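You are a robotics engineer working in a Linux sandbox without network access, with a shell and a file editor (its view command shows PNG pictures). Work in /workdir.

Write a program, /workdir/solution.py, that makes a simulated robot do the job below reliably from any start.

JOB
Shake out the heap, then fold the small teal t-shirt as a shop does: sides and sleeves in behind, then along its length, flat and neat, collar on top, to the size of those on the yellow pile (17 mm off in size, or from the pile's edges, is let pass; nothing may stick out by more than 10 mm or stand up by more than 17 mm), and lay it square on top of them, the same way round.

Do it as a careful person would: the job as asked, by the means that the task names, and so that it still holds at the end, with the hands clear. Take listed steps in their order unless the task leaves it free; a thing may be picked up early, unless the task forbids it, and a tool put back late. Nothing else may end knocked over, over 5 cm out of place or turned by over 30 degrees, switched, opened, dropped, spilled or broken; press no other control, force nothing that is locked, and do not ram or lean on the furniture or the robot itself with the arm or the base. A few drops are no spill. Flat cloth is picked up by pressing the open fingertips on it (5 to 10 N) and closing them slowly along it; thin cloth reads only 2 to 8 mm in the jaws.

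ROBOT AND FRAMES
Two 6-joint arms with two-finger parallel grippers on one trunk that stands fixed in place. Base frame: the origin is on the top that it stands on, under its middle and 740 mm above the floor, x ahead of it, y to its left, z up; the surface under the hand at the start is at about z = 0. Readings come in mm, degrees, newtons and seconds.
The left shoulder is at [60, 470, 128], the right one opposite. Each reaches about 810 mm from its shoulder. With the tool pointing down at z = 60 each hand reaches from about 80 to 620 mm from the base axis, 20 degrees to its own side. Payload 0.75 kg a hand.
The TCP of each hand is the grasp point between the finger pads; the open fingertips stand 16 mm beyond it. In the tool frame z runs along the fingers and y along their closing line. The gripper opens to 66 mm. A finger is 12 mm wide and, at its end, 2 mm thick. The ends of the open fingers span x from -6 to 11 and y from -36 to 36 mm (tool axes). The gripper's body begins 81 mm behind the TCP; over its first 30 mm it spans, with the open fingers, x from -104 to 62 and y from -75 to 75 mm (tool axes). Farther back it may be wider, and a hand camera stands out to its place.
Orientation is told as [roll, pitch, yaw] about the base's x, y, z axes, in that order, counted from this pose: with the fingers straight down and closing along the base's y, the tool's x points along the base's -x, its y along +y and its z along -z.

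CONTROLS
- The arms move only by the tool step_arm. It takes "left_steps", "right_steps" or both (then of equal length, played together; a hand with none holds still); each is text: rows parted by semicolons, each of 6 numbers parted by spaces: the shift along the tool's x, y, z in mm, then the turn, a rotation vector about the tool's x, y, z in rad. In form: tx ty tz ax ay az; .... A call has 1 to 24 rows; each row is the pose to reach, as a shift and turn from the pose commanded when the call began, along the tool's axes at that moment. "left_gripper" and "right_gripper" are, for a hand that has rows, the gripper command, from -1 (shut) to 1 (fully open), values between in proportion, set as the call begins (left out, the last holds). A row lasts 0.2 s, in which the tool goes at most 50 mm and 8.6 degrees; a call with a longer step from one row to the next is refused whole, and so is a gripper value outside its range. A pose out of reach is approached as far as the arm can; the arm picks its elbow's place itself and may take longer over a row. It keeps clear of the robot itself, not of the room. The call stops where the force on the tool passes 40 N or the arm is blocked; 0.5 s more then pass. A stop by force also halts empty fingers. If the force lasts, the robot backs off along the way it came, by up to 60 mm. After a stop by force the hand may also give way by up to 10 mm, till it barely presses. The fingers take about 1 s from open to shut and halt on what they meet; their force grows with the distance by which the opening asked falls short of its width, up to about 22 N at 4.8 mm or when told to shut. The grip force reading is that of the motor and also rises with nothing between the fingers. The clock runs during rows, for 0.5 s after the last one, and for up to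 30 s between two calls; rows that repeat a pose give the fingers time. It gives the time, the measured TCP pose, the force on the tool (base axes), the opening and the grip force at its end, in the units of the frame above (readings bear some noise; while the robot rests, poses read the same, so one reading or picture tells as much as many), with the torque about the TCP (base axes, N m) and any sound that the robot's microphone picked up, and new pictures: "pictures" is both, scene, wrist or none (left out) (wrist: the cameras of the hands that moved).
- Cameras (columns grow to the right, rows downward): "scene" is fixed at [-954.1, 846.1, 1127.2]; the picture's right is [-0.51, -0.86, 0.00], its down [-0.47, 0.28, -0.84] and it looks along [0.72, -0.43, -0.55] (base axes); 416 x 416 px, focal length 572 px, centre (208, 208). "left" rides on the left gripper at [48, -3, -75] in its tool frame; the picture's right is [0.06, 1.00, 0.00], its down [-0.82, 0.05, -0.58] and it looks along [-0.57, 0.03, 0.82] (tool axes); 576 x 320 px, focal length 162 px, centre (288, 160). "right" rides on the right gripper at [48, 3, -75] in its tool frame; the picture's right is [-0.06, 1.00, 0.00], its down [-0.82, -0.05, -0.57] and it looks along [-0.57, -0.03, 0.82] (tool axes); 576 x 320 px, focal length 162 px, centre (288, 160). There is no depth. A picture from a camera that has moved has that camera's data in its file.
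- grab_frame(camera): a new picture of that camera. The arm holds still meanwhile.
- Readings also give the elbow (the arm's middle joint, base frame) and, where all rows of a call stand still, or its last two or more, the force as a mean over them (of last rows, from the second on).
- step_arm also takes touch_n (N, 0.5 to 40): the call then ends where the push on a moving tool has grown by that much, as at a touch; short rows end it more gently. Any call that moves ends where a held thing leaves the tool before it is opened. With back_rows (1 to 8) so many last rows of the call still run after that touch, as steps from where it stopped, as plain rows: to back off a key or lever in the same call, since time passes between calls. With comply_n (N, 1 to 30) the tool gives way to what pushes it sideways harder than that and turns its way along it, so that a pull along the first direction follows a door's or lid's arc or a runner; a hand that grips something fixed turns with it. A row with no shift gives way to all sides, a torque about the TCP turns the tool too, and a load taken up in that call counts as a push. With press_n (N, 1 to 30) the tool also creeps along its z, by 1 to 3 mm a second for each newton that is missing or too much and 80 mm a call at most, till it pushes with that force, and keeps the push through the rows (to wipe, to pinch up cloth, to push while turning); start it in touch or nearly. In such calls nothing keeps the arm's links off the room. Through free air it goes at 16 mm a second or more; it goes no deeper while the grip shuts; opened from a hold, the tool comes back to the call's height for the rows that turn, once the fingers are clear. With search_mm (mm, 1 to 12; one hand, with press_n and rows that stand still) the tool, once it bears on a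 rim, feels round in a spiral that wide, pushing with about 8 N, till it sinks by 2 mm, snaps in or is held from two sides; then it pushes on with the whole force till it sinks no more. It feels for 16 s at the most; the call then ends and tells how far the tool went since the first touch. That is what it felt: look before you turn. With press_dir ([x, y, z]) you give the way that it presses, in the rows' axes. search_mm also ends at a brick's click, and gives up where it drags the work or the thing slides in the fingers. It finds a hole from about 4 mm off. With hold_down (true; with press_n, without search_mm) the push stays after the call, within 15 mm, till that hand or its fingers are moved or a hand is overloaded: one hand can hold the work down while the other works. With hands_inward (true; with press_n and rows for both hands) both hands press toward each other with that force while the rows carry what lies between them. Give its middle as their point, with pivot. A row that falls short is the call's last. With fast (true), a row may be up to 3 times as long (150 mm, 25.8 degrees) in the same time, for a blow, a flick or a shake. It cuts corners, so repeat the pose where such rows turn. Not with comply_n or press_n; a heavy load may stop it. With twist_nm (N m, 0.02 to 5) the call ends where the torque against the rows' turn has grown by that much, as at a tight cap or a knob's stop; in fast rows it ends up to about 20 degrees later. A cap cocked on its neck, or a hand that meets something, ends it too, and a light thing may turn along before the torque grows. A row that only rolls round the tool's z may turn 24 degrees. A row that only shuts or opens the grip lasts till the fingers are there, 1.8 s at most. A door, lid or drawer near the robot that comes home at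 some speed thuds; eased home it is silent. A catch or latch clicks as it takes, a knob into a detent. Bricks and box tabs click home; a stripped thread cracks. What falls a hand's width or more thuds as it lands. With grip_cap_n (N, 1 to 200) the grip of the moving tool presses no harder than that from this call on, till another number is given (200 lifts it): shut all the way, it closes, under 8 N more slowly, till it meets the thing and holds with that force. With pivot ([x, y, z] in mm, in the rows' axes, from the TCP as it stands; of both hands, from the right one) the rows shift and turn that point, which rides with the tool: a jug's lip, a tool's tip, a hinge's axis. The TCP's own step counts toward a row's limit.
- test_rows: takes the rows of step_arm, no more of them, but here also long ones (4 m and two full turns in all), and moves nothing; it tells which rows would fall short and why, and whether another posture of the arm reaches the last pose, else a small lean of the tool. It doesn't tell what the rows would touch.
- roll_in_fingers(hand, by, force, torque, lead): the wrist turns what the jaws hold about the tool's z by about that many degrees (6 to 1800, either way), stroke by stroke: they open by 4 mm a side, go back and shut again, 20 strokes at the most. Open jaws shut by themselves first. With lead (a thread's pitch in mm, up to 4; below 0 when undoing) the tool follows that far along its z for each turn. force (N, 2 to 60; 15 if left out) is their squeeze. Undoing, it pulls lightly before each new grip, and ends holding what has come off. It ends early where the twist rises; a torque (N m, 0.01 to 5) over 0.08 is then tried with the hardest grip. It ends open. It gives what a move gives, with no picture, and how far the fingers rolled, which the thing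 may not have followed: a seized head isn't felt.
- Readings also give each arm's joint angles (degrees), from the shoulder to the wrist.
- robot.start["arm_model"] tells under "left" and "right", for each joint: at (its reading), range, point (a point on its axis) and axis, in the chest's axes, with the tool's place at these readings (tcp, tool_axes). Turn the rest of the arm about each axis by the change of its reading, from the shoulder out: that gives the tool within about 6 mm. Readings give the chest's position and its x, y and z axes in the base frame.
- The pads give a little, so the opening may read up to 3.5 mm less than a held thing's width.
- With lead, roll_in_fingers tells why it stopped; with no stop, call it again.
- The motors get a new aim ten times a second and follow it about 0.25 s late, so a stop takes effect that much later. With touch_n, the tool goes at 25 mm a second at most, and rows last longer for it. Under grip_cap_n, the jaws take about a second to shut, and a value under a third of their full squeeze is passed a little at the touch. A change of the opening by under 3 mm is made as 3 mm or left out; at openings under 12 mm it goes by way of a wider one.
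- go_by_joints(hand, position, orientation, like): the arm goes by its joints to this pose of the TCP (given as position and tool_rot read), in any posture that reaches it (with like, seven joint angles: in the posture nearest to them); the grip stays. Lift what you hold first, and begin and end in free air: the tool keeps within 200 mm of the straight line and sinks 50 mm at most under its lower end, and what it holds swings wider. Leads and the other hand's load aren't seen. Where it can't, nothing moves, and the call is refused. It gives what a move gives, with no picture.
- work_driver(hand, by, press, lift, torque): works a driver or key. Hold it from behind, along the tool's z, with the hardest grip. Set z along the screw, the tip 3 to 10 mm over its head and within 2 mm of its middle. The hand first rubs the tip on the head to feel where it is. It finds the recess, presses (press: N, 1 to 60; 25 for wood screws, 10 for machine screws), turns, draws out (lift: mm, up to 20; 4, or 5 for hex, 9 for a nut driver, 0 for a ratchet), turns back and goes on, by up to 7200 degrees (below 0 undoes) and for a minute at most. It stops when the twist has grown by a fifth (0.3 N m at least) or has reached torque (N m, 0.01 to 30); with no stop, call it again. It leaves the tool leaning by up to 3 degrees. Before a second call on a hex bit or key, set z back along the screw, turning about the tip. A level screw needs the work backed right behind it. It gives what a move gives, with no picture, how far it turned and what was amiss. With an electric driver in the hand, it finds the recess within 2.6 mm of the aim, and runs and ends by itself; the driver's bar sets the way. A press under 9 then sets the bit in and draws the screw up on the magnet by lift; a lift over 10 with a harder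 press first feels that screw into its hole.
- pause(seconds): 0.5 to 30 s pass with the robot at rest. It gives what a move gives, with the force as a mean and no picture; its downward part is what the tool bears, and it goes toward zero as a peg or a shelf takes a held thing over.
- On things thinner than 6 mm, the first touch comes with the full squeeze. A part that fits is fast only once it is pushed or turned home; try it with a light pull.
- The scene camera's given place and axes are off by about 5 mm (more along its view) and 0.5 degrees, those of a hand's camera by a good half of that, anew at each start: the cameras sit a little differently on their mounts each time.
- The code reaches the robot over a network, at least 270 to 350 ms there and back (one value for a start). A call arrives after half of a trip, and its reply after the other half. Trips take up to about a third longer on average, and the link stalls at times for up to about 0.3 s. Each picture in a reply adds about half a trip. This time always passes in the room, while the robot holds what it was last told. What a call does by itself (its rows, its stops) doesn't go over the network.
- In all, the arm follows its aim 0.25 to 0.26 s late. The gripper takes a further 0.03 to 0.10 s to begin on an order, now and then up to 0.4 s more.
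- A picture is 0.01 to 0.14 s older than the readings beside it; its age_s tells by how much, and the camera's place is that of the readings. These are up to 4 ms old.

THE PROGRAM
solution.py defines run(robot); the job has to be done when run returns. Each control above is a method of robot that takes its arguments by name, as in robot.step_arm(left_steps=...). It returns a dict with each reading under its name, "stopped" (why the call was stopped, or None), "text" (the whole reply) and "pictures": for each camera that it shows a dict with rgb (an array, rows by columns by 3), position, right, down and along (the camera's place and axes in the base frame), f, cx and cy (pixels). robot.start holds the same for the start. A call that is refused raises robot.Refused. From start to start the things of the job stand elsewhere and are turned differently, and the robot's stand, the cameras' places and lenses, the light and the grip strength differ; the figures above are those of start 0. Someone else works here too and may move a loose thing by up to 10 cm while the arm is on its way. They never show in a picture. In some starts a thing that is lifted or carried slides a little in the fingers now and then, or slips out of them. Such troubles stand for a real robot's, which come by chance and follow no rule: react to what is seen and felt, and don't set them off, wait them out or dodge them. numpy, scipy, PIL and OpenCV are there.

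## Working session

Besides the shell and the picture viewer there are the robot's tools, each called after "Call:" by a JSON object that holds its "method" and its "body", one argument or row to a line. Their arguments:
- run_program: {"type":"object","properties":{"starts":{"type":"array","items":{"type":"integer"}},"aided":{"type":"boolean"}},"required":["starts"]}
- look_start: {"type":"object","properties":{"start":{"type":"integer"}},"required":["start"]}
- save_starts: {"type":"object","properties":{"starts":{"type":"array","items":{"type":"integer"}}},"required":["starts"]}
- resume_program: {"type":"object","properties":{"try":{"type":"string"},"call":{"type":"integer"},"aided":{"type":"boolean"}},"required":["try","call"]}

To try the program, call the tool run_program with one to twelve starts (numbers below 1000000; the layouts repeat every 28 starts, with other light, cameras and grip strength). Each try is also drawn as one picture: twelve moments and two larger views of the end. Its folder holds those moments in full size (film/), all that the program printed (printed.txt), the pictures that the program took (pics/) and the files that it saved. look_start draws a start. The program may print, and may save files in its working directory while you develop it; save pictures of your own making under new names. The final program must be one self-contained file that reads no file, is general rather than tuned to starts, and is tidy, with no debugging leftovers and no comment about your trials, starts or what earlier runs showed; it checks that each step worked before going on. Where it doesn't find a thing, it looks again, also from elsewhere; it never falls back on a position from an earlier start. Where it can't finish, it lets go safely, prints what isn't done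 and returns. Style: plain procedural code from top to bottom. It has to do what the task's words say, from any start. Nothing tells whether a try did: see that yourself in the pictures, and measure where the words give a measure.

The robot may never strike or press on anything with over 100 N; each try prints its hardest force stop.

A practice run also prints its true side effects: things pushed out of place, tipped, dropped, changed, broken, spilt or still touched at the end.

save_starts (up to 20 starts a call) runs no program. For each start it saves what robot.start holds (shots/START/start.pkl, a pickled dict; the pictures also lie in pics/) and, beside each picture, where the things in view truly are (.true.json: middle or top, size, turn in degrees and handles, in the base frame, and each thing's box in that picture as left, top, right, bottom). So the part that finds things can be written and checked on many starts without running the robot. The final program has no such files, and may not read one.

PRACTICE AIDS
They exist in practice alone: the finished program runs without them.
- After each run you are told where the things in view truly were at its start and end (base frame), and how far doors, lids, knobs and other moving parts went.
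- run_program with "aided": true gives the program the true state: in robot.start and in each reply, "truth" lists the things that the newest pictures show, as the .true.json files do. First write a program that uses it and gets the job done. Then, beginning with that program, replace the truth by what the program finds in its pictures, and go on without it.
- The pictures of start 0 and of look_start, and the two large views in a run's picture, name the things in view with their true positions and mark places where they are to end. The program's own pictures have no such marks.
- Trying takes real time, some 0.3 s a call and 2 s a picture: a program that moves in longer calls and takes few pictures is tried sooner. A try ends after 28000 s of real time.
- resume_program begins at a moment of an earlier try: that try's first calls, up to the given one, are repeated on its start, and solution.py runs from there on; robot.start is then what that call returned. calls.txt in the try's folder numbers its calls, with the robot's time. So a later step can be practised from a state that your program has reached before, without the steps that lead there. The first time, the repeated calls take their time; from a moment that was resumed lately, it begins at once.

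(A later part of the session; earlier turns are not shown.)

View /workdir/v/a.png

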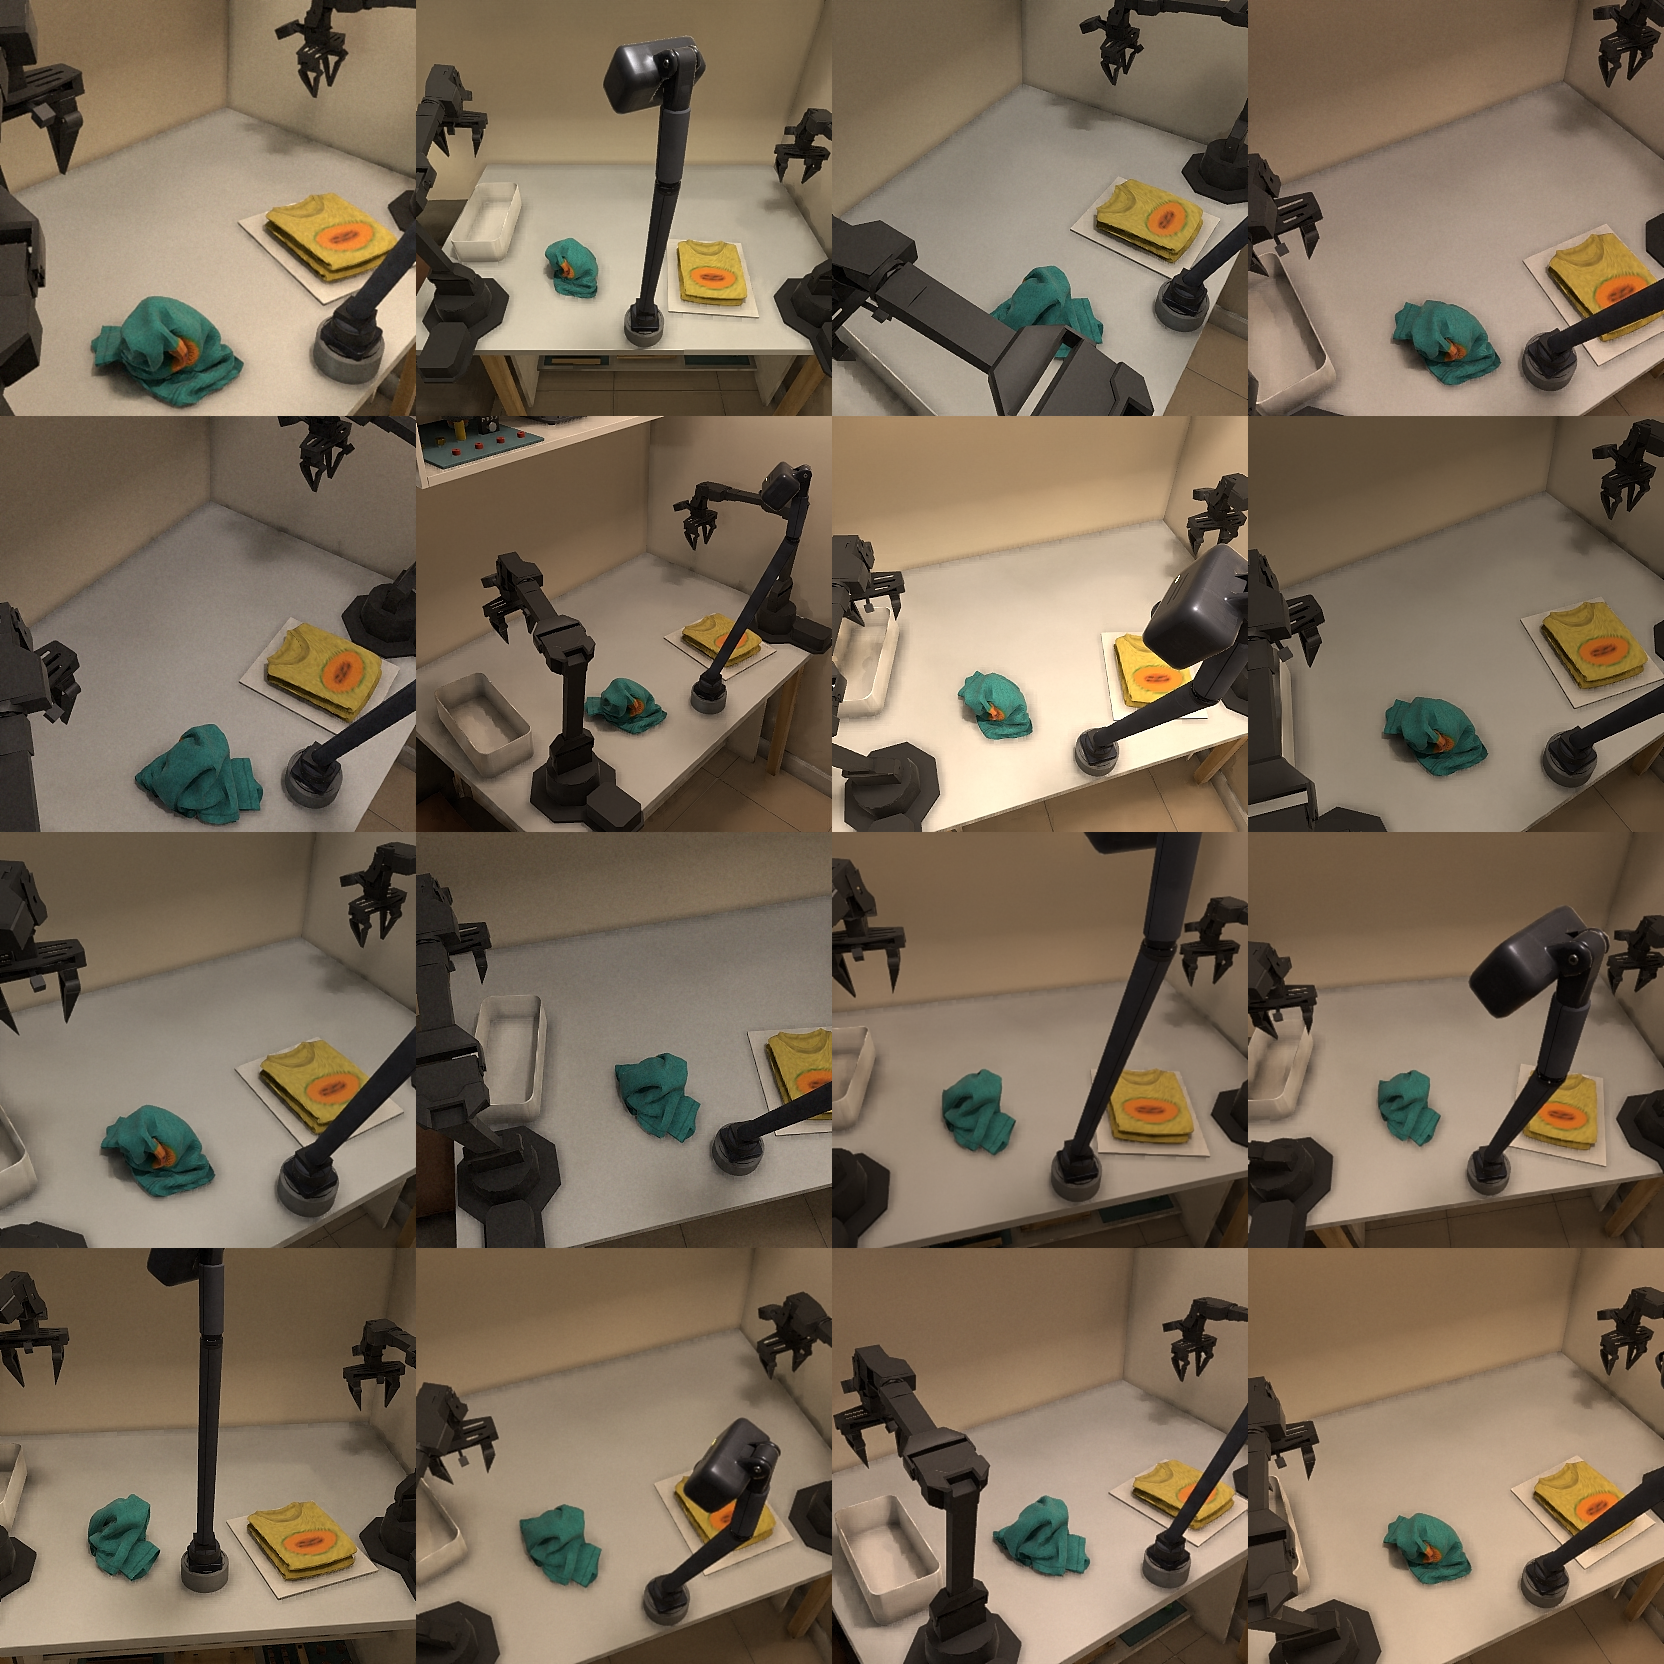

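```bash
cd /workdir; which gcc g++ clang cc rustc tcc; python3 --version; python3 -c "
import pkgutil; print([m.name for m in pkgutil.iter_modules() if 'site-packages' in str(m.module_finder) or 'dist-packages' in str(m.module_finder)])"
mkdir -p dev; cat > dev/base.py <<'EOF'
import time, pickle
import numpy as np
import cv2
from scipy.spatial.transform import Rotation as Rot

R0 = np.diag([-1.0, 1.0, -1.0])
HANDS = ("left", "right")
SHOULDER = {"left": np.array([60.0, 470.0, 128.0]), "right": np.array([60.0, -470.0, 128.0])}
S = {"robot": None, "last": None, "cmd": {}, "log": []}

def rpy(r):
    return Rot.from_euler("xyz", r, degrees=True).as_matrix() @ R0

def tool(yaw, lean=0.0, toward=None):
    """yaw about vertical, then the fingers lean by `lean` degrees toward azimuth `toward`."""
    R = rpy([0, 0, yaw])
    a = np.radians(yaw if toward is None else toward)
    return Rot.from_rotvec(np.radians(lean) * np.array([np.sin(a), -np.cos(a), 0])).as_matrix() @ R

def pose(h):
    r = S["last"]
    return np.array(r[h + "_position"], float), rpy(r[h + "_tool_rot"])

def begin(robot):
    S["robot"] = robot
    S["last"] = robot.start
    S["t0"] = time.time()
    for h in HANDS:
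        S["cmd"][h] = pose(h)

def note(r, tag=""):
    S["last"] = r
    S["log"].append({k: v for k, v in r.items()})
    print(f"[{len(S['log'])}] {tag} t={r['t']:.1f} real={time.time()-S['t0']:.0f} stop={r['stopped']}",
          *[f"{h[0]}:{r[h+'_position']} {r[h+'_tool_rot']} F{r[h+'_contact_force']} o{r[h+'_opening']} g{r[h+'_gripper_force']}" for h in HANDS if h + '_position' in r])
    return r

def rows_text(h, poses):
    p0, Rc = S["cmd"][h]
    out = []
    for p, R in poses:
        v = np.r_[Rc.T @ (p - p0), Rot.from_matrix(Rc.T @ R).as_rotvec()]
        out.append(" ".join("%.2f" % x for x in v[:3]) + " " + " ".join("%.5f" % x for x in v[3:]))
    return ";".join(out)

def play(paths, grips=None, tag="", **kw):
    n = max(len(v) for v in paths.values())
    paths = {h: list(v) + [v[-1]] * (n - len(v)) for h, v in paths.items()}
    for i in range(0, n, 24):
        args = dict(kw)
        if i + 24 < n:
            args.pop("pictures", None)
        for h, v in paths.items():
            args[h + "_steps"] = rows_text(h, v[i:i + 24])
            if grips and h in grips and i == 0:
                args[h + "_gripper"] = grips[h]
        r = note(S["robot"].step_arm(**args), tag)
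        for h, v in paths.items():
            S["cmd"][h] = v[i:i + 24][-1]
            if r["stopped"] or "press_n" in kw:
                S["cmd"][h] = pose(h)
        if r["stopped"]:
            break
    return r

def between(a, b, n):
    w = Rot.from_matrix(a[1].T @ b[1]).as_rotvec()
    return [(a[0] + (b[0] - a[0]) * k / n, a[1] @ Rot.from_rotvec(w * k / n).as_matrix()) for k in range(1, n + 1)]

def steps(a, b, step=45.0, turn=8.0):
    return int(max(1, np.ceil(np.linalg.norm(b[0] - a[0]) / step), np.ceil(np.degrees(Rot.from_matrix(a[1].T @ b[1]).magnitude()) / turn)))

def route(goals, step=45.0, turn=8.0, hold=0):
    """goals: hand -> list of (p, R or None); the hands pass their waypoints together."""
    cur = {h: S["cmd"][h] for h in goals}
    paths = {h: [] for h in goals}
    for i in range(max(len(v) for v in goals.values())):
        nxt = {}
        for h, v in goals.items():
            p, R = v[min(i, len(v) - 1)]
            nxt[h] = (cur[h][0] if p is None else np.array(p, float), cur[h][1] if R is None else R)
        n = max(steps(cur[h], nxt[h], step, turn) for h in goals)
        for h in goals:
            paths[h] += between(cur[h], nxt[h], n)
        cur = nxt
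    for h in goals:
        paths[h] += [cur[h]] * hold
    return paths

def go(goals, grips=None, step=45.0, turn=8.0, hold=0, **kw):
    goals = {h: v if isinstance(v, list) else [v] for h, v in goals.items()}
    return play(route(goals, step, turn, hold), grips, **kw)

def snap(cam):
    r = S["robot"].grab_frame(camera=cam)
    S["log"].append(dict(r))
    tr(r)
    return r["pictures"][cam]

def tr(r):
    for t in r.get("truth", []):
        if "teal" in t["name"]:
            print("   TRUTH", {k: v for k, v in t.items() if k not in ("name", "box")})

def dump():
    pickle.dump(S["log"], open("log.pkl", "wb"))
EOF
cat > dev/e1.py <<'EOF'
def run(robot):
    begin(robot)
    print(type(robot.start.get("truth")))
    t = [t for t in robot.start["truth"] if "teal" in t["name"]][0]
    c = np.array(t["centre"])
    r = go({"left": ([200, 250, 380], tool(-60)), "right": ([280, -150, 380], tool(60))}, pictures="both", hold=2)
    print(r["text"]); print(r.keys())
    r = go({"right": ([350, -400, 300], tool(0)), "left": ([c[0], c[1], 180], tool(-60))}, pictures="both")
    r = go({"left": ([c[0], c[1], 70], None)}, step=25, pictures="wrist")
    r = go({"left": (None, None)}, {"left": -1}, pictures="wrist")
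    r = go({"left": [([c[0], c[1], 300], None), ([300, 100, 600], tool(-60, 70))]}, hold=5, pictures="both")
    tr(r)
    r = go({"right": ([300, -300, 300], tool(60, 30))}, hold=2, pictures="both")
    tr(r)
    dump()
EOF
cat dev/base.py dev/e1.py > solution.py
```

```text
Python 3.13.15
['OpenGL', 'PIL', 'absl', 'etils', 'fsspec', 'glfw', 'importlib_resources', 'mujoco', 'numpy', 'scipy', 'typing_extensions', 'zipp']
which: no gcc in (/usr/local/sbin:/usr/local/bin:/usr/sbin:/usr/bin:/sbin:/bin)
which: no g++ in (/usr/local/sbin:/usr/local/bin:/usr/sbin:/usr/bin:/sbin:/bin)
which: no clang in (/usr/local/sbin:/usr/local/bin:/usr/sbin:/usr/bin:/sbin:/bin)
which: no cc in (/usr/local/sbin:/usr/local/bin:/usr/sbin:/usr/bin:/sbin:/bin)
which: no rustc in (/usr/local/sbin:/usr/local/bin:/usr/sbin:/usr/bin:/sbin:/bin)
which: no tcc in (/usr/local/sbin:/usr/local/bin:/usr/sbin:/usr/bin:/sbin:/bin)
```

Call:
{"method": "run_program", "body": {
  "starts": [0],
  "aided": true
}}

```text
start 0: the program ran to its end; ended at 19 s after 6 calls; force stops 0; side effects: child shirt is still touched; picture: runs/004_start0/film.png
truly, at the start (base frame, mm): small teal t-shirt middle [190.0, 198.0, 37.0], its own corners (two of the hem, then the upper outer ends) [[197.0, 131.0, 1.0], [188.0, 189.0, 2.0], [297.0, 232.0, 1.0], [116.0, 143.0, 1.0]], the middle of its top edge [213.0, 241.0, 7.0], 18% lying open; washing basket middle [416.0, 529.0, 45.0], turned -178.0 degrees; folded yellow t-shirt middle [185.0, -220.0, 39.0], turned -89.0 degrees; folded yellow t-shirt middle [183.0, -217.0, 18.0], turned -92.0 degrees; right ironing board middle [182.0, -217.0, 4.0], turned -91.0 degrees
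truly, at the end (base frame, mm): small teal t-shirt middle [301.0, 73.0, 500.0], its own corners (two of the hem, then the upper outer ends) [[308.0, 16.0, 487.0], [315.0, 56.0, 524.0], [353.0, 115.0, 335.0], [270.0, 13.0, 407.0]], the middle of its top edge [303.0, 48.0, 384.0], 12% lying open; folded yellow t-shirt middle [185.0, -220.0, 39.0], turned -89.0 degrees; folded yellow t-shirt middle [183.0, -217.0, 18.0], turned -92.0 degrees; right ironing board middle [182.0, -217.0, 4.0], turned -91.0 degrees; blender chassis middle [625.0, 20.0, 744.0], turned -90.0 degrees
4, 16.4, 0.0, 38.4, -0.9, 125.4, -4.3]
right_elbow: [139.8, -353.1, 399.0]
right hand out of reach, approached as far as the arm can: row 9 (row 9: joint 5 at its end (1 is at the shoulder); short by 6.0 mm and 1.0 degrees)
left joints allow a turn about the tool's z of: [170.0, -170.0]
right joints allow a turn about the tool's z of: [180.0, -170.0]
chest position: [-0.0, 0.2, 128.0]
chest axes: [[1.0, 0.0, 0.0], [0.0, 1.0, 0.0], [0.0, 0.0, 1.0]]
dict_keys(['stopped', 'text', 't', 'left_position', 'left_tool_rot', 'left_contact_force', 'left_ft_torque', 'left_opening', 'left_gripper_force', 'left_joint angles', 'left_elbow', 'right_position', 'right_tool_rot', 'right_contact_force', 'right_ft_torque', 'right_opening', 'right_gripper_force', 'right_joint angles', 'right_elbow', 'right hand out of reach, approached as far as the arm can', "left joints allow a turn about the tool's z of", "right joints allow a turn about the tool's z of", 'chest position', 'chest axes', 'truth', 'pictures'])
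[2]  t=5.3 real=9 stop=None l:[191.2, 199.4, 183.5] [0.5, 0.0, -59.8] F[0.3, -0.3, 2.8] o66.0 g0.1 r:[349.9, -405.5, 293.8] [-0.4, 0.2, -0.5] F[5.2, 1.9, 4.0] o66.0 g0.0
[3]  t=7.5 real=17 stop=None l:[191.4, 199.2, 71.9] [0.7, -0.2, -60.1] F[0.6, -0.9, 2.3] o66.0 g0.0 r:[349.7, -405.4, 293.5] [-0.3, 0.2, -0.5] F[4.9, 1.3, 3.4] o66.0 g0.0
[4]  t=10.1 real=37 stop=None l:[192.7, 200.0, 69.8] [0.8, 0.0, -60.0] F[-0.8, 0.7, 1.6] o6.8 g13.8 r:[349.4, -405.5, 293.4] [-0.3, 0.2, -0.5] F[5.7, 0.8, 3.2] o66.0 g0.1
[5]  t=15.0 real=71 stop=None l:[299.3, 97.8, 595.1] [2.1, -69.0, -61.8] F[-3.9, 4.7, -10.9] o6.6 g13.7 r:[349.3, -405.6, 293.3] [-0.3, 0.2, -0.5] F[4.3, 0.9, 2.6] o66.0 g0.1
   TRUTH {'centre': [301.0, 74.0, 499.0], 'corners': [[269.0, -3.0, 415.0], [389.0, 20.0, 534.0], [353.0, 131.0, 343.0], [227.0, 108.0, 403.0]], 'top_z': 631.0, 'own_corners': [[308.0, 17.0, 486.0], [315.0, 56.0, 524.0], [354.0, 114.0, 335.0], [270.0, 12.0, 406.0]], 'lies_open': 0.13, 'neck': [301.0, 49.0, 383.0]}
[6]  t=18.2 real=87 stop=None l:[299.3, 97.9, 595.6] [2.1, -69.1, -61.8] F[-3.6, 3.8, -9.1] o6.6 g13.9 r:[300.3, -305.0, 296.0] [-0.3, -29.7, 58.9] F[5.0, 1.5, 4.0] o66.0 g0.1
   TRUTH {'centre': [301.0, 73.0, 500.0], 'corners': [[271.0, -4.0, 416.0], [389.0, 20.0, 535.0], [353.0, 132.0, 344.0], [227.0, 107.0, 404.0]], 'top_z': 632.0, 'own_corners': [[308.0, 16.0, 487.0], [315.0, 55.0, 524.0], [353.0, 115.0, 335.0], [271.0, 12.0, 407.0]], 'lies_open': 0.12, 'neck': [303.0, 48.0, 384.0]}
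```

View /workdir/runs/004_start0/film.png

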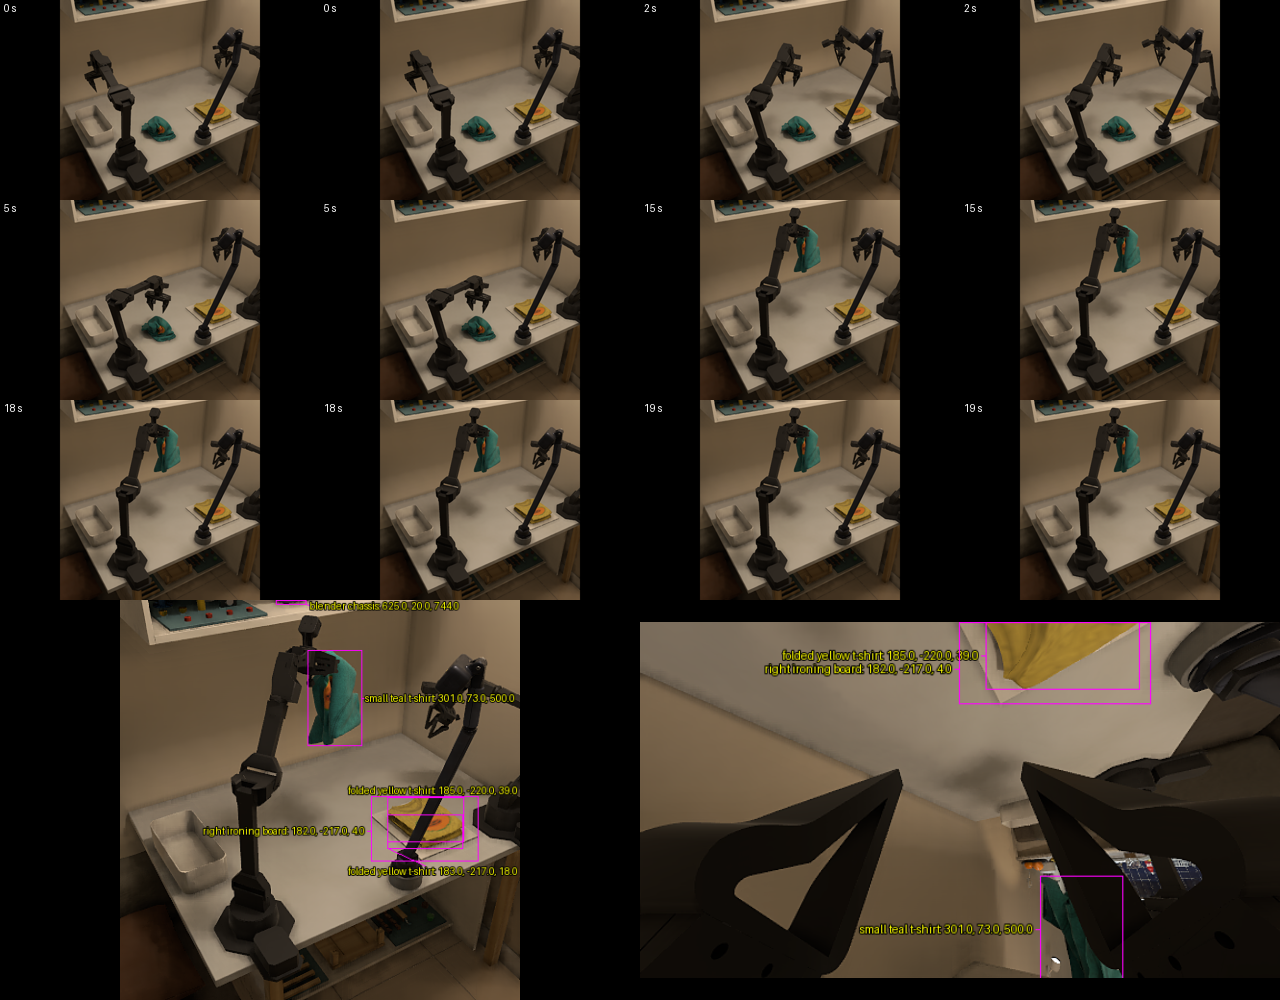

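```bash
cd /workdir; ls -R runs/004_start0 | head -80; cat runs/004_start0/calls.txt | cut -c1-300; head -50 runs/004_start0/printed.txt | cut -c1-400; python3 -c "import mujoco; print(mujoco.__version__)"
```

```text
runs/004_start0:
calls.txt
film
film.png
log.pkl
pics
printed.txt
solution.py

runs/004_start0/film:
00_0s.png
01_0s.png
02_2s.png
03_2s.png
04_5s.png
05_5s.png
06_15s.png
07_15s.png
08_18s.png
09_18s.png
10_19s.png
11_19s.png

runs/004_start0/pics:
000_left.json
000_left.png
000_right.json
000_right.png
000_scene.json
000_scene.png
001_left.json
001_left.png
001_right.json
001_right.png
001_scene.json
001_scene.png
002_left.json
002_left.png
002_right.json
002_right.png
002_scene.json
002_scene.png
003_left.json
003_left.png
004_left.json
004_left.png
005_left.json
005_left.png
005_scene.json
005_scene.png
006_right.json
006_right.png
006_scene.json
006_scene.png
1 2.5 s step_arm
2 5.3 s step_arm
3 7.5 s step_arm
4 10.1 s step_arm
5 15.0 s step_arm
6 18.2 s step_arm
<class 'list'>
[1]  t=2.5 real=4 stop=None l:[198.9, 250.3, 377.8] [0.4, 0.5, -59.7] F[-3.0, 3.6, -6.9] o66.0 g0.0 r:[281.3, -153.1, 372.0] [-0.7, 0.2, 59.2] F[-4.6, -7.4, -8.3] o66.0 g0.1
t: 2.5
left_position: [198.9, 250.3, 377.8]
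left_tool_rot: [0.4, 0.5, -59.7]
left_contact_force: [-3.0, 3.6, -6.9]
left_ft_torque: [-0.15, -0.09, 0.01]
left_opening: 66.0
left_gripper_force: 0.0
left_joint angles: [58.0, -11.6, 0.0, 72.9, -0.5, 119.1, -2.0]
left_elbow: [58.8, 471.2, 434.0]
right_position: [281.3, -153.1, 372.0]
right_tool_rot: [-0.7, 0.2, 59.2]
right_contact_force: [-4.6, -7.4, -8.3]
right_ft_torque: [0.1, -0.03, 0.04]
right_opening: 66.0
right_gripper_force: 0.1
right_joint angles: [55.4, 16.4, 0.0, 38.4, -0.9, 125.4, -4.3]
right_elbow: [139.8, -353.1, 399.0]
right hand out of reach, approached as far as the arm can: row 9 (row 9: joint 5 at its end (1 is at the shoulder); short by 6.0 mm and 1.0 degrees)
left joints allow a turn about the tool's z of: [170.0, -170.0]
right joints allow a turn about the tool's z of: [180.0, -170.0]
chest position: [-0.0, 0.2, 128.0]
chest axes: [[1.0, 0.0, 0.0], [0.0, 1.0, 0.0], [0.0, 0.0, 1.0]]
dict_keys(['stopped', 'text', 't', 'left_position', 'left_tool_rot', 'left_contact_force', 'left_ft_torque', 'left_opening', 'left_gripper_force', 'left_joint angles', 'left_elbow', 'right_position', 'right_tool_rot', 'right_contact_force', 'right_ft_torque', 'right_opening', 'right_gripper_force', 'right_joint angles', 'right_elbow', 'right hand out of reach, approached as far as the arm can', "l
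[2]  t=5.3 real=9 stop=None l:[191.2, 199.4, 183.5] [0.5, 0.0, -59.8] F[0.3, -0.3, 2.8] o66.0 g0.1 r:[349.9, -405.5, 293.8] [-0.4, 0.2, -0.5] F[5.2, 1.9, 4.0] o66.0 g0.0
[3]  t=7.5 real=17 stop=None l:[191.4, 199.2, 71.9] [0.7, -0.2, -60.1] F[0.6, -0.9, 2.3] o66.0 g0.0 r:[349.7, -405.4, 293.5] [-0.3, 0.2, -0.5] F[4.9, 1.3, 3.4] o66.0 g0.0
[4]  t=10.1 real=37 stop=None l:[192.7, 200.0, 69.8] [0.8, 0.0, -60.0] F[-0.8, 0.7, 1.6] o6.8 g13.8 r:[349.4, -405.5, 293.4] [-0.3, 0.2, -0.5] F[5.7, 0.8, 3.2] o66.0 g0.1
[5]  t=15.0 real=71 stop=None l:[299.3, 97.8, 595.1] [2.1, -69.0, -61.8] F[-3.9, 4.7, -10.9] o6.6 g13.7 r:[349.3, -405.6, 293.3] [-0.3, 0.2, -0.5] F[4.3, 0.9, 2.6] o66.0 g0.1
   TRUTH {'centre': [301.0, 74.0, 499.0], 'corners': [[269.0, -3.0, 415.0], [389.0, 20.0, 534.0], [353.0, 131.0, 343.0], [227.0, 108.0, 403.0]], 'top_z': 631.0, 'own_corners': [[308.0, 17.0, 486.0], [315.0, 56.0, 524.0], [354.0, 114.0, 335.0], [270.0, 12.0, 406.0]], 'lies_open': 0.13, 'neck': [301.0, 49.0, 383.0]}
[6]  t=18.2 real=87 stop=None l:[299.3, 97.9, 595.6] [2.1, -69.1, -61.8] F[-3.6, 3.8, -9.1] o6.6 g13.9 r:[300.3, -305.0, 296.0] [-0.3, -29.7, 58.9] F[5.0, 1.5, 4.0] o66.0 g0.1
   TRUTH {'centre': [301.0, 73.0, 500.0], 'corners': [[271.0, -4.0, 416.0], [389.0, 20.0, 535.0], [353.0, 132.0, 344.0], [227.0, 107.0, 404.0]], 'top_z': 632.0, 'own_corners': [[308.0, 16.0, 487.0], [315.0, 55.0, 524.0], [353.0, 115.0, 335.0], [271.0, 12.0, 407.0]], 'lies_open': 0.12, 'neck': [303.0, 48.0, 384.0]}
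3.10.0
```

```bash
cd /workdir; cat > dev/mont.py <<'EOF'
import sys, cv2, numpy as np
def mont(ims, cols, out, scale=1.0, labels=None):
    ims=[cv2.imread(i) if isinstance(i,str) else i for i in ims]
    ims=[cv2.resize(i,None,fx=scale,fy=scale,interpolation=cv2.INTER_CUBIC if scale>1 else cv2.INTER_AREA) for i in ims]
    H=max(i.shape[0] for i in ims); W=max(i.shape[1] for i in ims)
    rows=(len(ims)+cols-1)//cols
    M=np.zeros((rows*H,cols*W,3),np.uint8)
    for k,i in enumerate(ims):
        if labels: 
            i=i.copy(); cv2.putText(i,str(labels[k]),(3,14),0,0.45,(255,255,255),1)
        M[k//cols*H:k//cols*H+i.shape[0],k%cols*W:k%cols*W+i.shape[1]]=i
    cv2.imwrite(out,M)
if __name__=="__main__":
    fs=sys.argv[3:]
    mont(fs,int(sys.argv[1]),'/workdir/v/a.png',float(sys.argv[2]),[f.replace('runs/','').replace('/pics','').replace('.png','') for f in fs])
EOF
cd runs/004_start0/pics; python3 /workdir/dev/mont.py 2 1.3 001_left.png 001_right.png 002_left.png 003_left.png 004_left.png 005_left.png
```

```text
(no output)
```

View /workdir/v/a.png

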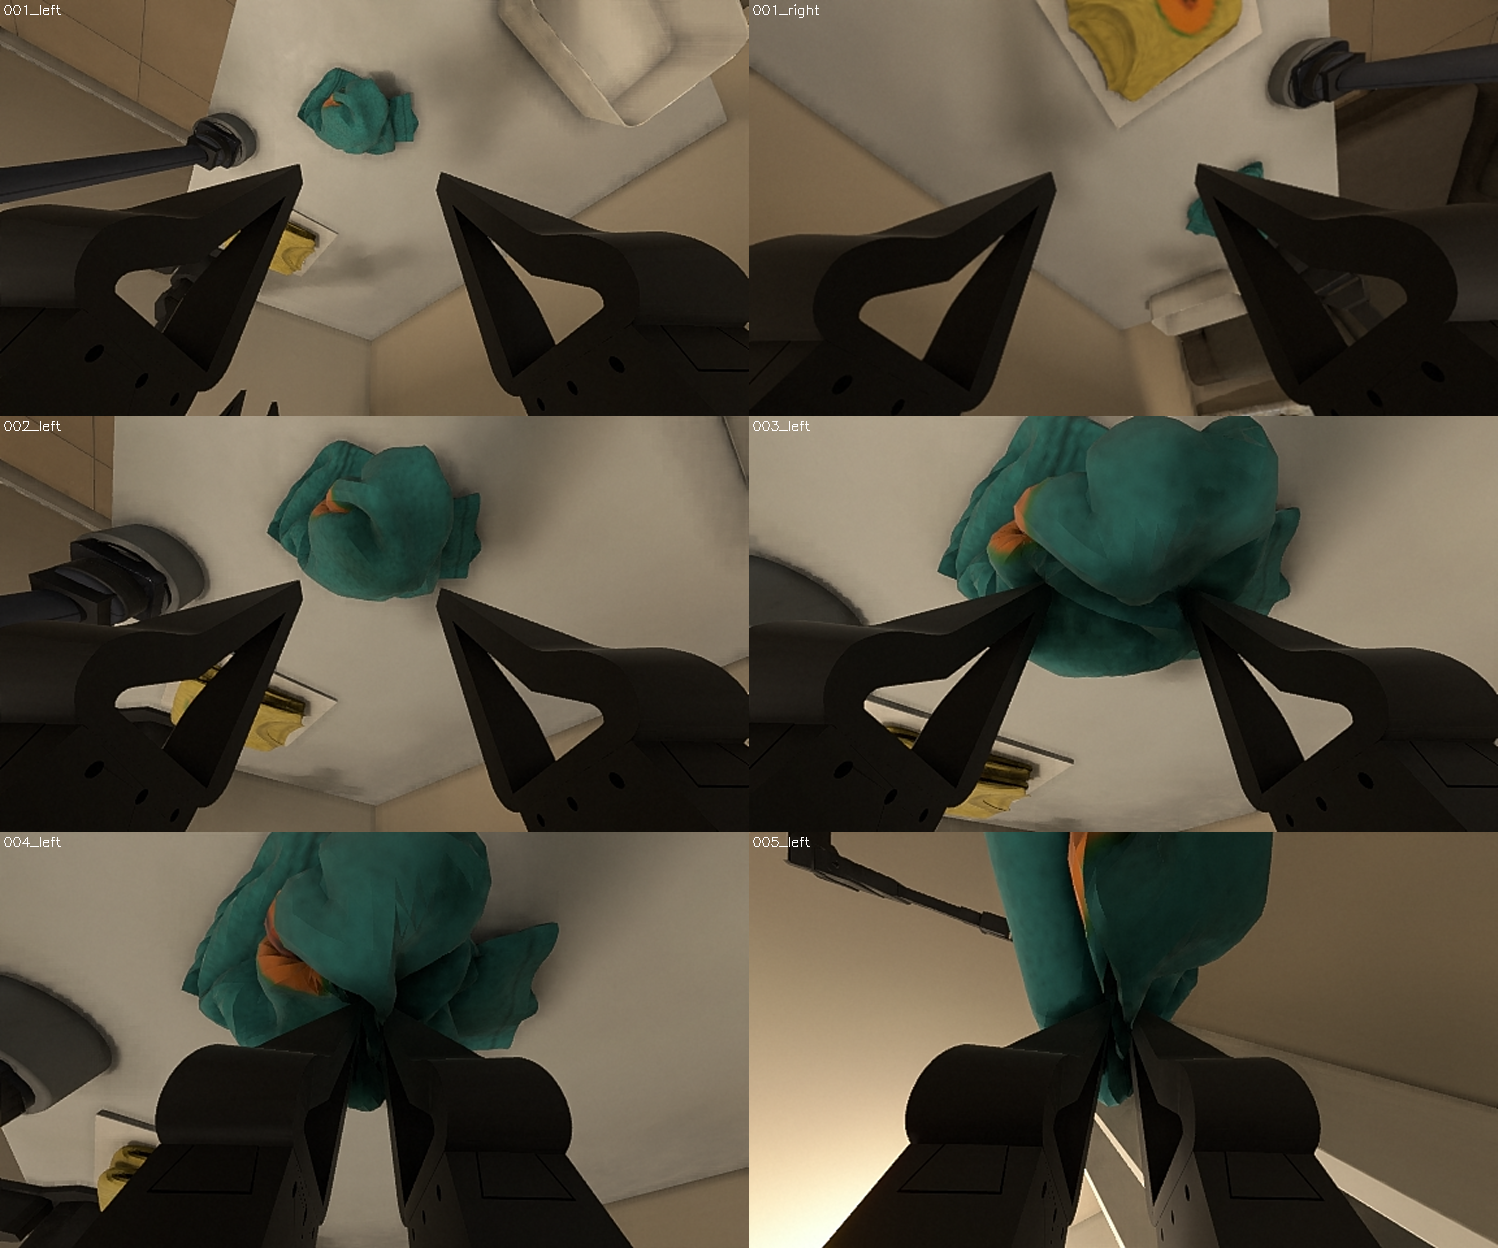

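```bash
cd /workdir; cat > dev/e2.py <<'EOF'
def teal(r):
    return [t for t in r["truth"] if "teal" in t["name"]][0]

def azim(h, p):
    d = np.array(p[:2]) - SHOULDER[h][:2]
    return np.degrees(np.arctan2(d[1], d[0]))

def run(robot):
    begin(robot)
    t = teal(robot.start)
    c = np.array(t["centre"])
    k = 2 if t["neck"][1] > c[1] else 3
    p = np.array(t["own_corners"][k])
    d = c - p; d[2] = 0
    p = p + 15 * d / np.linalg.norm(d)
    yaw = azim("left", p)
    r = go({"left": [([p[0], p[1], 250], tool(yaw)), ([p[0], p[1], 40], None)]}, {"left": 0.5}, pictures="wrist")
    r = go({"left": ([p[0], p[1], 14], None)}, step=15)
    r = go({"left": (None, None)}, hold=3, press_n=7, pictures="wrist")
    r = go({"left": (None, None)}, {"left": -1}, hold=5, press_n=7, pictures="wrist")
    r = go({"left": [([p[0], p[1], 300], None), ([280, 100, 640], tool(-60, 70))], "right": ([300, -300, 300], tool(60, 45))}, hold=5, pictures="both")
    tr(r)
    dump()
EOF
cat dev/base.py dev/e2.py > solution.py
```

```text
(no output)
```

Call:
{"method": "run_program", "body": {
  "starts": [0,2,6,13],
  "aided": true
}}

```text
start 0: the program ran to its end; ended at 15 s after 5 calls; force stops 0; side effects: child shirt is still touched; picture: runs/005_start0/film.png
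truly, at the start (base frame, mm): small teal t-shirt middle [190.0, 198.0, 37.0], its own corners (two of the hem, then the upper outer ends) [[197.0, 131.0, 1.0], [188.0, 189.0, 2.0], [297.0, 232.0, 1.0], [116.0, 143.0, 1.0]], the middle of its top edge [213.0, 241.0, 7.0], 18% lying open; washing basket middle [416.0, 529.0, 45.0], turned -178.0 degrees; folded yellow t-shirt middle [185.0, -220.0, 39.0], turned -89.0 degrees; folded yellow t-shirt middle [183.0, -217.0, 18.0], turned -92.0 degrees; right ironing board middle [182.0, -217.0, 4.0], turned -91.0 degrees
truly, at the end (base frame, mm): small teal t-shirt middle [287.0, 124.0, 302.0], its own corners (two of the hem, then the upper outer ends) [[256.0, 211.0, 97.0], [206.0, 156.0, 246.0], [295.0, 107.0, 564.0], [274.0, 96.0, 99.0]], the middle of its top edge [345.0, 77.0, 331.0], 11% lying open; folded yellow t-shirt middle [185.0, -220.0, 39.0], turned -89.0 degrees; folded yellow t-shirt middle [183.0, -217.0, 18.0], turned -92.0 degrees; right ironing board middle [182.0, -217.0, 4.0], turned -91.0 degrees; blender chassis middle [625.0, 20.0, 744.0], turned -90.0 degrees
[1]  t=2.9 real=5 stop=None l:[285.2, 226.8, 44.7] [0.4, -0.4, -47.5] F[-0.2, -1.0, 1.9] o50.0 g0.0 r:[395.5, -470.6, 202.9] [-0.2, 0.8, 0.1] F[1.6, -0.2, 0.9] o66.0 g0.1
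[2]  t=4.7 real=16 stop=None l:[286.4, 225.2, 20.3] [0.6, -0.8, -47.7] F[-0.8, 1.0, 15.0] o49.0 g0.0 r:[395.5, -470.6, 202.8] [-0.2, 0.8, 0.1] F[1.8, -0.1, 0.5] o66.0 g0.0
[3]  t=6.3 real=26 stop=None l:[286.1, 225.5, 20.4] [0.5, -0.7, -47.5] F[0.3, 0.0, 8.3] o49.0 g0.0 r:[395.5, -470.6, 202.8] [-0.2, 0.8, 0.1] F[2.0, -1.2, 1.2] o66.0 g0.1
[4]  t=9.8 real=48 stop=None l:[287.0, 225.2, 18.8] [0.5, -1.0, -47.6] F[-0.9, -1.6, 10.0] o3.2 g21.4 r:[395.5, -470.6, 202.7] [-0.2, 0.8, 0.1] F[1.2, -0.3, 1.1] o66.0 g0.1
[5]  t=14.4 real=79 stop=None l:[287.4, 122.0, 562.6] [-2.2, -54.6, -55.4] F[-0.6, 1.3, -3.4] o3.1 g21.8 r:[301.8, -302.2, 299.1] [-0.7, -44.7, 60.3] F[3.9, 0.6, 3.2] o66.0 g0.0
   TRUTH {'centre': [279.0, 102.0, 303.0], 'corners': [[213.0, 50.0, 252.0], [342.0, 34.0, 288.0], [321.0, 165.0, 174.0], [174.0, 115.0, 129.0]], 'top_z': 574.0, 'own_corners': [[190.0, 121.0, 97.0], [213.0, 50.0, 252.0], [295.0, 107.0, 564.0], [290.0, 64.0, 105.0]], 'lies_open': 0.13, 'neck': [335.0, 43.0, 335.0]}

start 2: the program ran to its end; ended at 19 s after 5 calls; force stops 0; side effects: child shirt is still touched; picture: runs/005_start2/film.png
truly, at the start (base frame, mm): small teal t-shirt middle [170.0, 182.0, 37.0], its own corners (two of the hem, then the upper outer ends) [[163.0, 249.0, 1.0], [172.0, 191.0, 2.0], [63.0, 148.0, 1.0], [244.0, 237.0, 1.0]], the middle of its top edge [147.0, 139.0, 7.0], 18% lying open; washing basket middle [337.0, 509.0, 45.0], turned -174.0 degrees; folded yellow t-shirt middle [96.0, -226.0, 39.0], turned -107.0 degrees; folded yellow t-shirt middle [94.0, -221.0, 18.0], turned -110.0 degrees; right ironing board middle [94.0, -222.0, 4.0], turned -109.0 degrees
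truly, at the end (base frame, mm): small teal t-shirt middle [280.0, 94.0, 430.0], its own corners (two of the hem, then the upper outer ends) [[257.0, 165.0, 336.0], [284.0, 119.0, 232.0], [271.0, 77.0, 253.0], [319.0, 115.0, 523.0]], the middle of its top edge [314.0, 56.0, 415.0], 11% lying open; folded yellow t-shirt middle [96.0, -226.0, 39.0], turned -107.0 degrees; folded yellow t-shirt middle [94.0, -221.0, 18.0], turned -110.0 degrees; right ironing board middle [94.0, -222.0, 4.0], turned -109.0 degrees
[1]  t=3.1 real=6 stop=None l:[234.1, 228.2, 45.0] [0.5, -0.4, -54.6] F[1.0, -0.1, 3.3] o50.0 g0.1 r:[395.7, -469.6, 203.1] [-0.1, 0.8, -0.1] F[-0.2, 0.6, 0.8] o66.0 g0.1
[2]  t=4.5 real=16 stop=None l:[236.0, 225.7, 23.5] [0.5, -1.3, -54.7] F[-0.8, 2.4, 18.4] o49.8 g0.1 r:[395.7, -469.5, 203.0] [-0.1, 0.8, -0.1] F[1.2, -0.1, 1.1] o66.0 g0.0
[3]  t=6.6 real=33 stop=None l:[233.8, 227.3, 24.2] [0.3, -0.7, -54.7] F[-0.8, 0.2, 3.5] o49.2 g0.2 r:[395.7, -469.5, 203.0] [-0.1, 0.8, -0.1] F[1.4, -0.5, 1.1] o66.0 g0.1
[4]  t=13.6 real=96 stop=None l:[233.4, 226.2, 22.4] [0.2, -0.7, -55.0] F[-0.2, 0.5, 10.0] o8.2 g10.5 r:[395.7, -469.4, 202.9] [-0.1, 0.7, -0.1] F[-0.1, -0.4, 1.3] o66.0 g0.1
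[5]  t=18.2 real=133 stop=None l:[274.7, 119.2, 575.1] [-0.1, -57.3, -58.8] F[-1.1, 1.9, -2.2] o7.2 g7.9 r:[301.1, -300.7, 300.2] [-0.7, -44.5, 60.3] F[3.6, -0.6, 3.9] o66.0 g0.0
   TRUTH {'centre': [279.0, 87.0, 431.0], 'corners': [[266.0, 1.0, 377.0], [358.0, 70.0, 292.0], [274.0, 172.0, 421.0], [188.0, 102.0, 347.0]], 'top_z': 592.0, 'own_corners': [[260.0, 165.0, 335.0], [288.0, 91.0, 231.0], [266.0, 52.0, 255.0], [319.0, 114.0, 522.0]], 'lies_open': 0.11, 'neck': [312.0, 46.0, 417.0]}

start 6: the program ran to its end; ended at 19 s after 5 calls; force stops 0; side effects: child shirt is still touched; picture: runs/005_start6/film.png
truly, at the start (base frame, mm): small teal t-shirt middle [220.0, 182.0, 37.0], its own corners (two of the hem, then the upper outer ends) [[213.0, 249.0, 1.0], [222.0, 191.0, 2.0], [113.0, 148.0, 1.0], [294.0, 237.0, 1.0]], the middle of its top edge [197.0, 139.0, 7.0], 18% lying open; washing basket middle [405.0, 506.0, 45.0], turned -165.0 degrees; folded yellow t-shirt middle [173.0, -224.0, 39.0], turned -109.0 degrees; folded yellow t-shirt middle [172.0, -218.0, 18.0], turned -111.0 degrees; right ironing board middle [172.0, -220.0, 4.0], turned -110.0 degrees
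truly, at the end (base frame, mm): small teal t-shirt middle [297.0, 102.0, 399.0], its own corners (two of the hem, then the upper outer ends) [[355.0, 104.0, 339.0], [242.0, 127.0, 196.0], [311.0, 123.0, 202.0], [325.0, 128.0, 499.0]], the middle of its top edge [322.0, 49.0, 386.0], 11% lying open; folded yellow t-shirt middle [173.0, -224.0, 39.0], turned -109.0 degrees; folded yellow t-shirt middle [172.0, -218.0, 18.0], turned -111.0 degrees; right ironing board middle [172.0, -220.0, 4.0], turned -110.0 degrees
[1]  t=2.9 real=6 stop=None l:[285.8, 228.1, 43.8] [0.7, 0.1, -47.5] F[0.1, -0.1, 3.2] o50.1 g0.2 r:[395.1, -469.5, 203.1] [0.1, 0.9, 0.0] F[1.7, 0.3, -0.5] o66.0 g0.0
[2]  t=4.4 real=17 stop=None l:[288.0, 226.7, 23.3] [0.7, -0.9, -47.8] F[-1.4, 1.6, 18.1] o49.8 g0.1 r:[395.1, -469.5, 203.1] [0.1, 0.9, 0.0] F[0.1, -1.8, 0.5] o66.0 g0.0
[3]  t=6.6 real=34 stop=None l:[287.9, 229.2, 24.1] [0.6, -0.4, -47.2] F[0.0, 0.3, 6.4] o49.8 g0.1 r:[395.1, -469.5, 203.1] [0.1, 0.9, 0.0] F[0.3, 0.0, 1.1] o66.0 g0.1
[4]  t=13.7 real=91 stop=None l:[286.7, 227.9, 21.7] [0.6, -0.5, -47.6] F[-1.6, -0.3, 9.6] o7.5 g9.0 r:[395.0, -469.5, 203.0] [0.0, 0.9, 0.0] F[0.7, 0.0, -0.4] o66.0 g0.0
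[5]  t=18.3 real=126 stop=None l:[284.4, 124.8, 566.9] [-2.0, -55.4, -55.5] F[-0.7, 2.2, -4.4] o6.9 g7.6 r:[301.2, -300.4, 298.7] [-0.8, -44.5, 60.3] F[4.0, 0.5, 4.6] o66.0 g0.2
   TRUTH {'centre': [296.0, 98.0, 399.0], 'corners': [[319.0, 7.0, 348.0], [372.0, 93.0, 508.0], [283.0, 177.0, 277.0], [260.0, 18.0, 284.0]], 'top_z': 576.0, 'own_corners': [[355.0, 95.0, 341.0], [245.0, 118.0, 195.0], [306.0, 108.0, 201.0], [325.0, 129.0, 499.0]], 'lies_open': 0.12, 'neck': [322.0, 46.0, 387.0]}

start 13: the program ran to its end; ended at 18 s after 5 calls; force stops 0; side effects: child shirt is still touched; picture: runs/005_start13/film.png
truly, at the start (base frame, mm): small teal t-shirt middle [190.0, 198.0, 37.0], its own corners (two of the hem, then the upper outer ends) [[197.0, 131.0, 1.0], [188.0, 189.0, 2.0], [297.0, 232.0, 1.0], [116.0, 143.0, 1.0]], the middle of its top edge [213.0, 241.0, 7.0], 18% lying open; washing basket middle [380.0, 491.0, 45.0], turned -179.0 degrees; folded yellow t-shirt middle [184.0, -202.0, 39.0], turned -93.0 degrees; folded yellow t-shirt middle [182.0, -202.0, 18.0], turned -96.0 degrees; right ironing board middle [181.0, -199.0, 4.0], turned -95.0 degrees
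truly, at the end (base frame, mm): small teal t-shirt middle [296.0, 116.0, 299.0], its own corners (two of the hem, then the upper outer ends) [[315.0, 175.0, 89.0], [248.0, 161.0, 234.0], [298.0, 104.0, 553.0], [274.0, 81.0, 102.0]], the middle of its top edge [362.0, 70.0, 337.0], 10% lying open; folded yellow t-shirt middle [184.0, -202.0, 39.0], turned -93.0 degrees; folded yellow t-shirt middle [182.0, -202.0, 18.0], turned -96.0 degrees; right ironing board middle [181.0, -199.0, 4.0], turned -95.0 degrees
[1]  t=2.9 real=5 stop=None l:[284.2, 227.5, 44.0] [0.4, 0.0, -47.4] F[-0.8, 0.0, 2.5] o50.0 g0.0 r:[395.5, -470.5, 203.5] [-0.1, 0.7, 0.1] F[1.4, -0.7, 1.1] o65.9 g0.0
[2]  t=4.3 real=14 stop=None l:[285.8, 225.3, 21.9] [0.4, -0.7, -47.8] F[-1.9, 2.2, 18.0] o49.8 g0.0 r:[395.5, -470.5, 203.4] [-0.1, 0.7, 0.1] F[0.7, 0.2, 1.2] o65.9 g0.2
[3]  t=5.9 real=24 stop=None l:[285.5, 226.4, 22.4] [0.4, -0.4, -47.3] F[1.0, -2.1, 7.0] o50.0 g0.0 r:[395.5, -470.5, 203.4] [-0.1, 0.7, 0.1] F[0.8, 0.8, 0.6] o65.9 g0.0
[4]  t=12.9 real=66 stop=None l:[286.1, 226.5, 20.3] [0.4, -0.7, -47.6] F[-0.8, 0.6, 10.1] o2.9 g10.7 r:[395.5, -470.5, 203.3] [-0.1, 0.7, 0.1] F[0.5, 0.7, 0.0] o65.9 g0.0
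[5]  t=17.6 real=101 stop=None l:[283.0, 122.2, 567.3] [-2.1, -55.5, -55.7] F[-1.3, 1.7, -2.7] o2.9 g9.6 r:[300.6, -300.8, 298.9] [-0.3, -44.6, 60.2] F[3.6, 0.2, 2.6] o65.9 g0.1
   TRUTH {'centre': [276.0, 98.0, 300.0], 'corners': [[209.0, 34.0, 251.0], [370.0, 62.0, 381.0], [337.0, 119.0, 175.0], [202.0, 162.0, 150.0]], 'top_z': 574.0, 'own_corners': [[242.0, 163.0, 87.0], [201.0, 40.0, 251.0], [298.0, 104.0, 552.0], [247.0, 58.0, 106.0]], 'lies_open': 0.13, 'neck': [341.0, 51.0, 335.0]}
```

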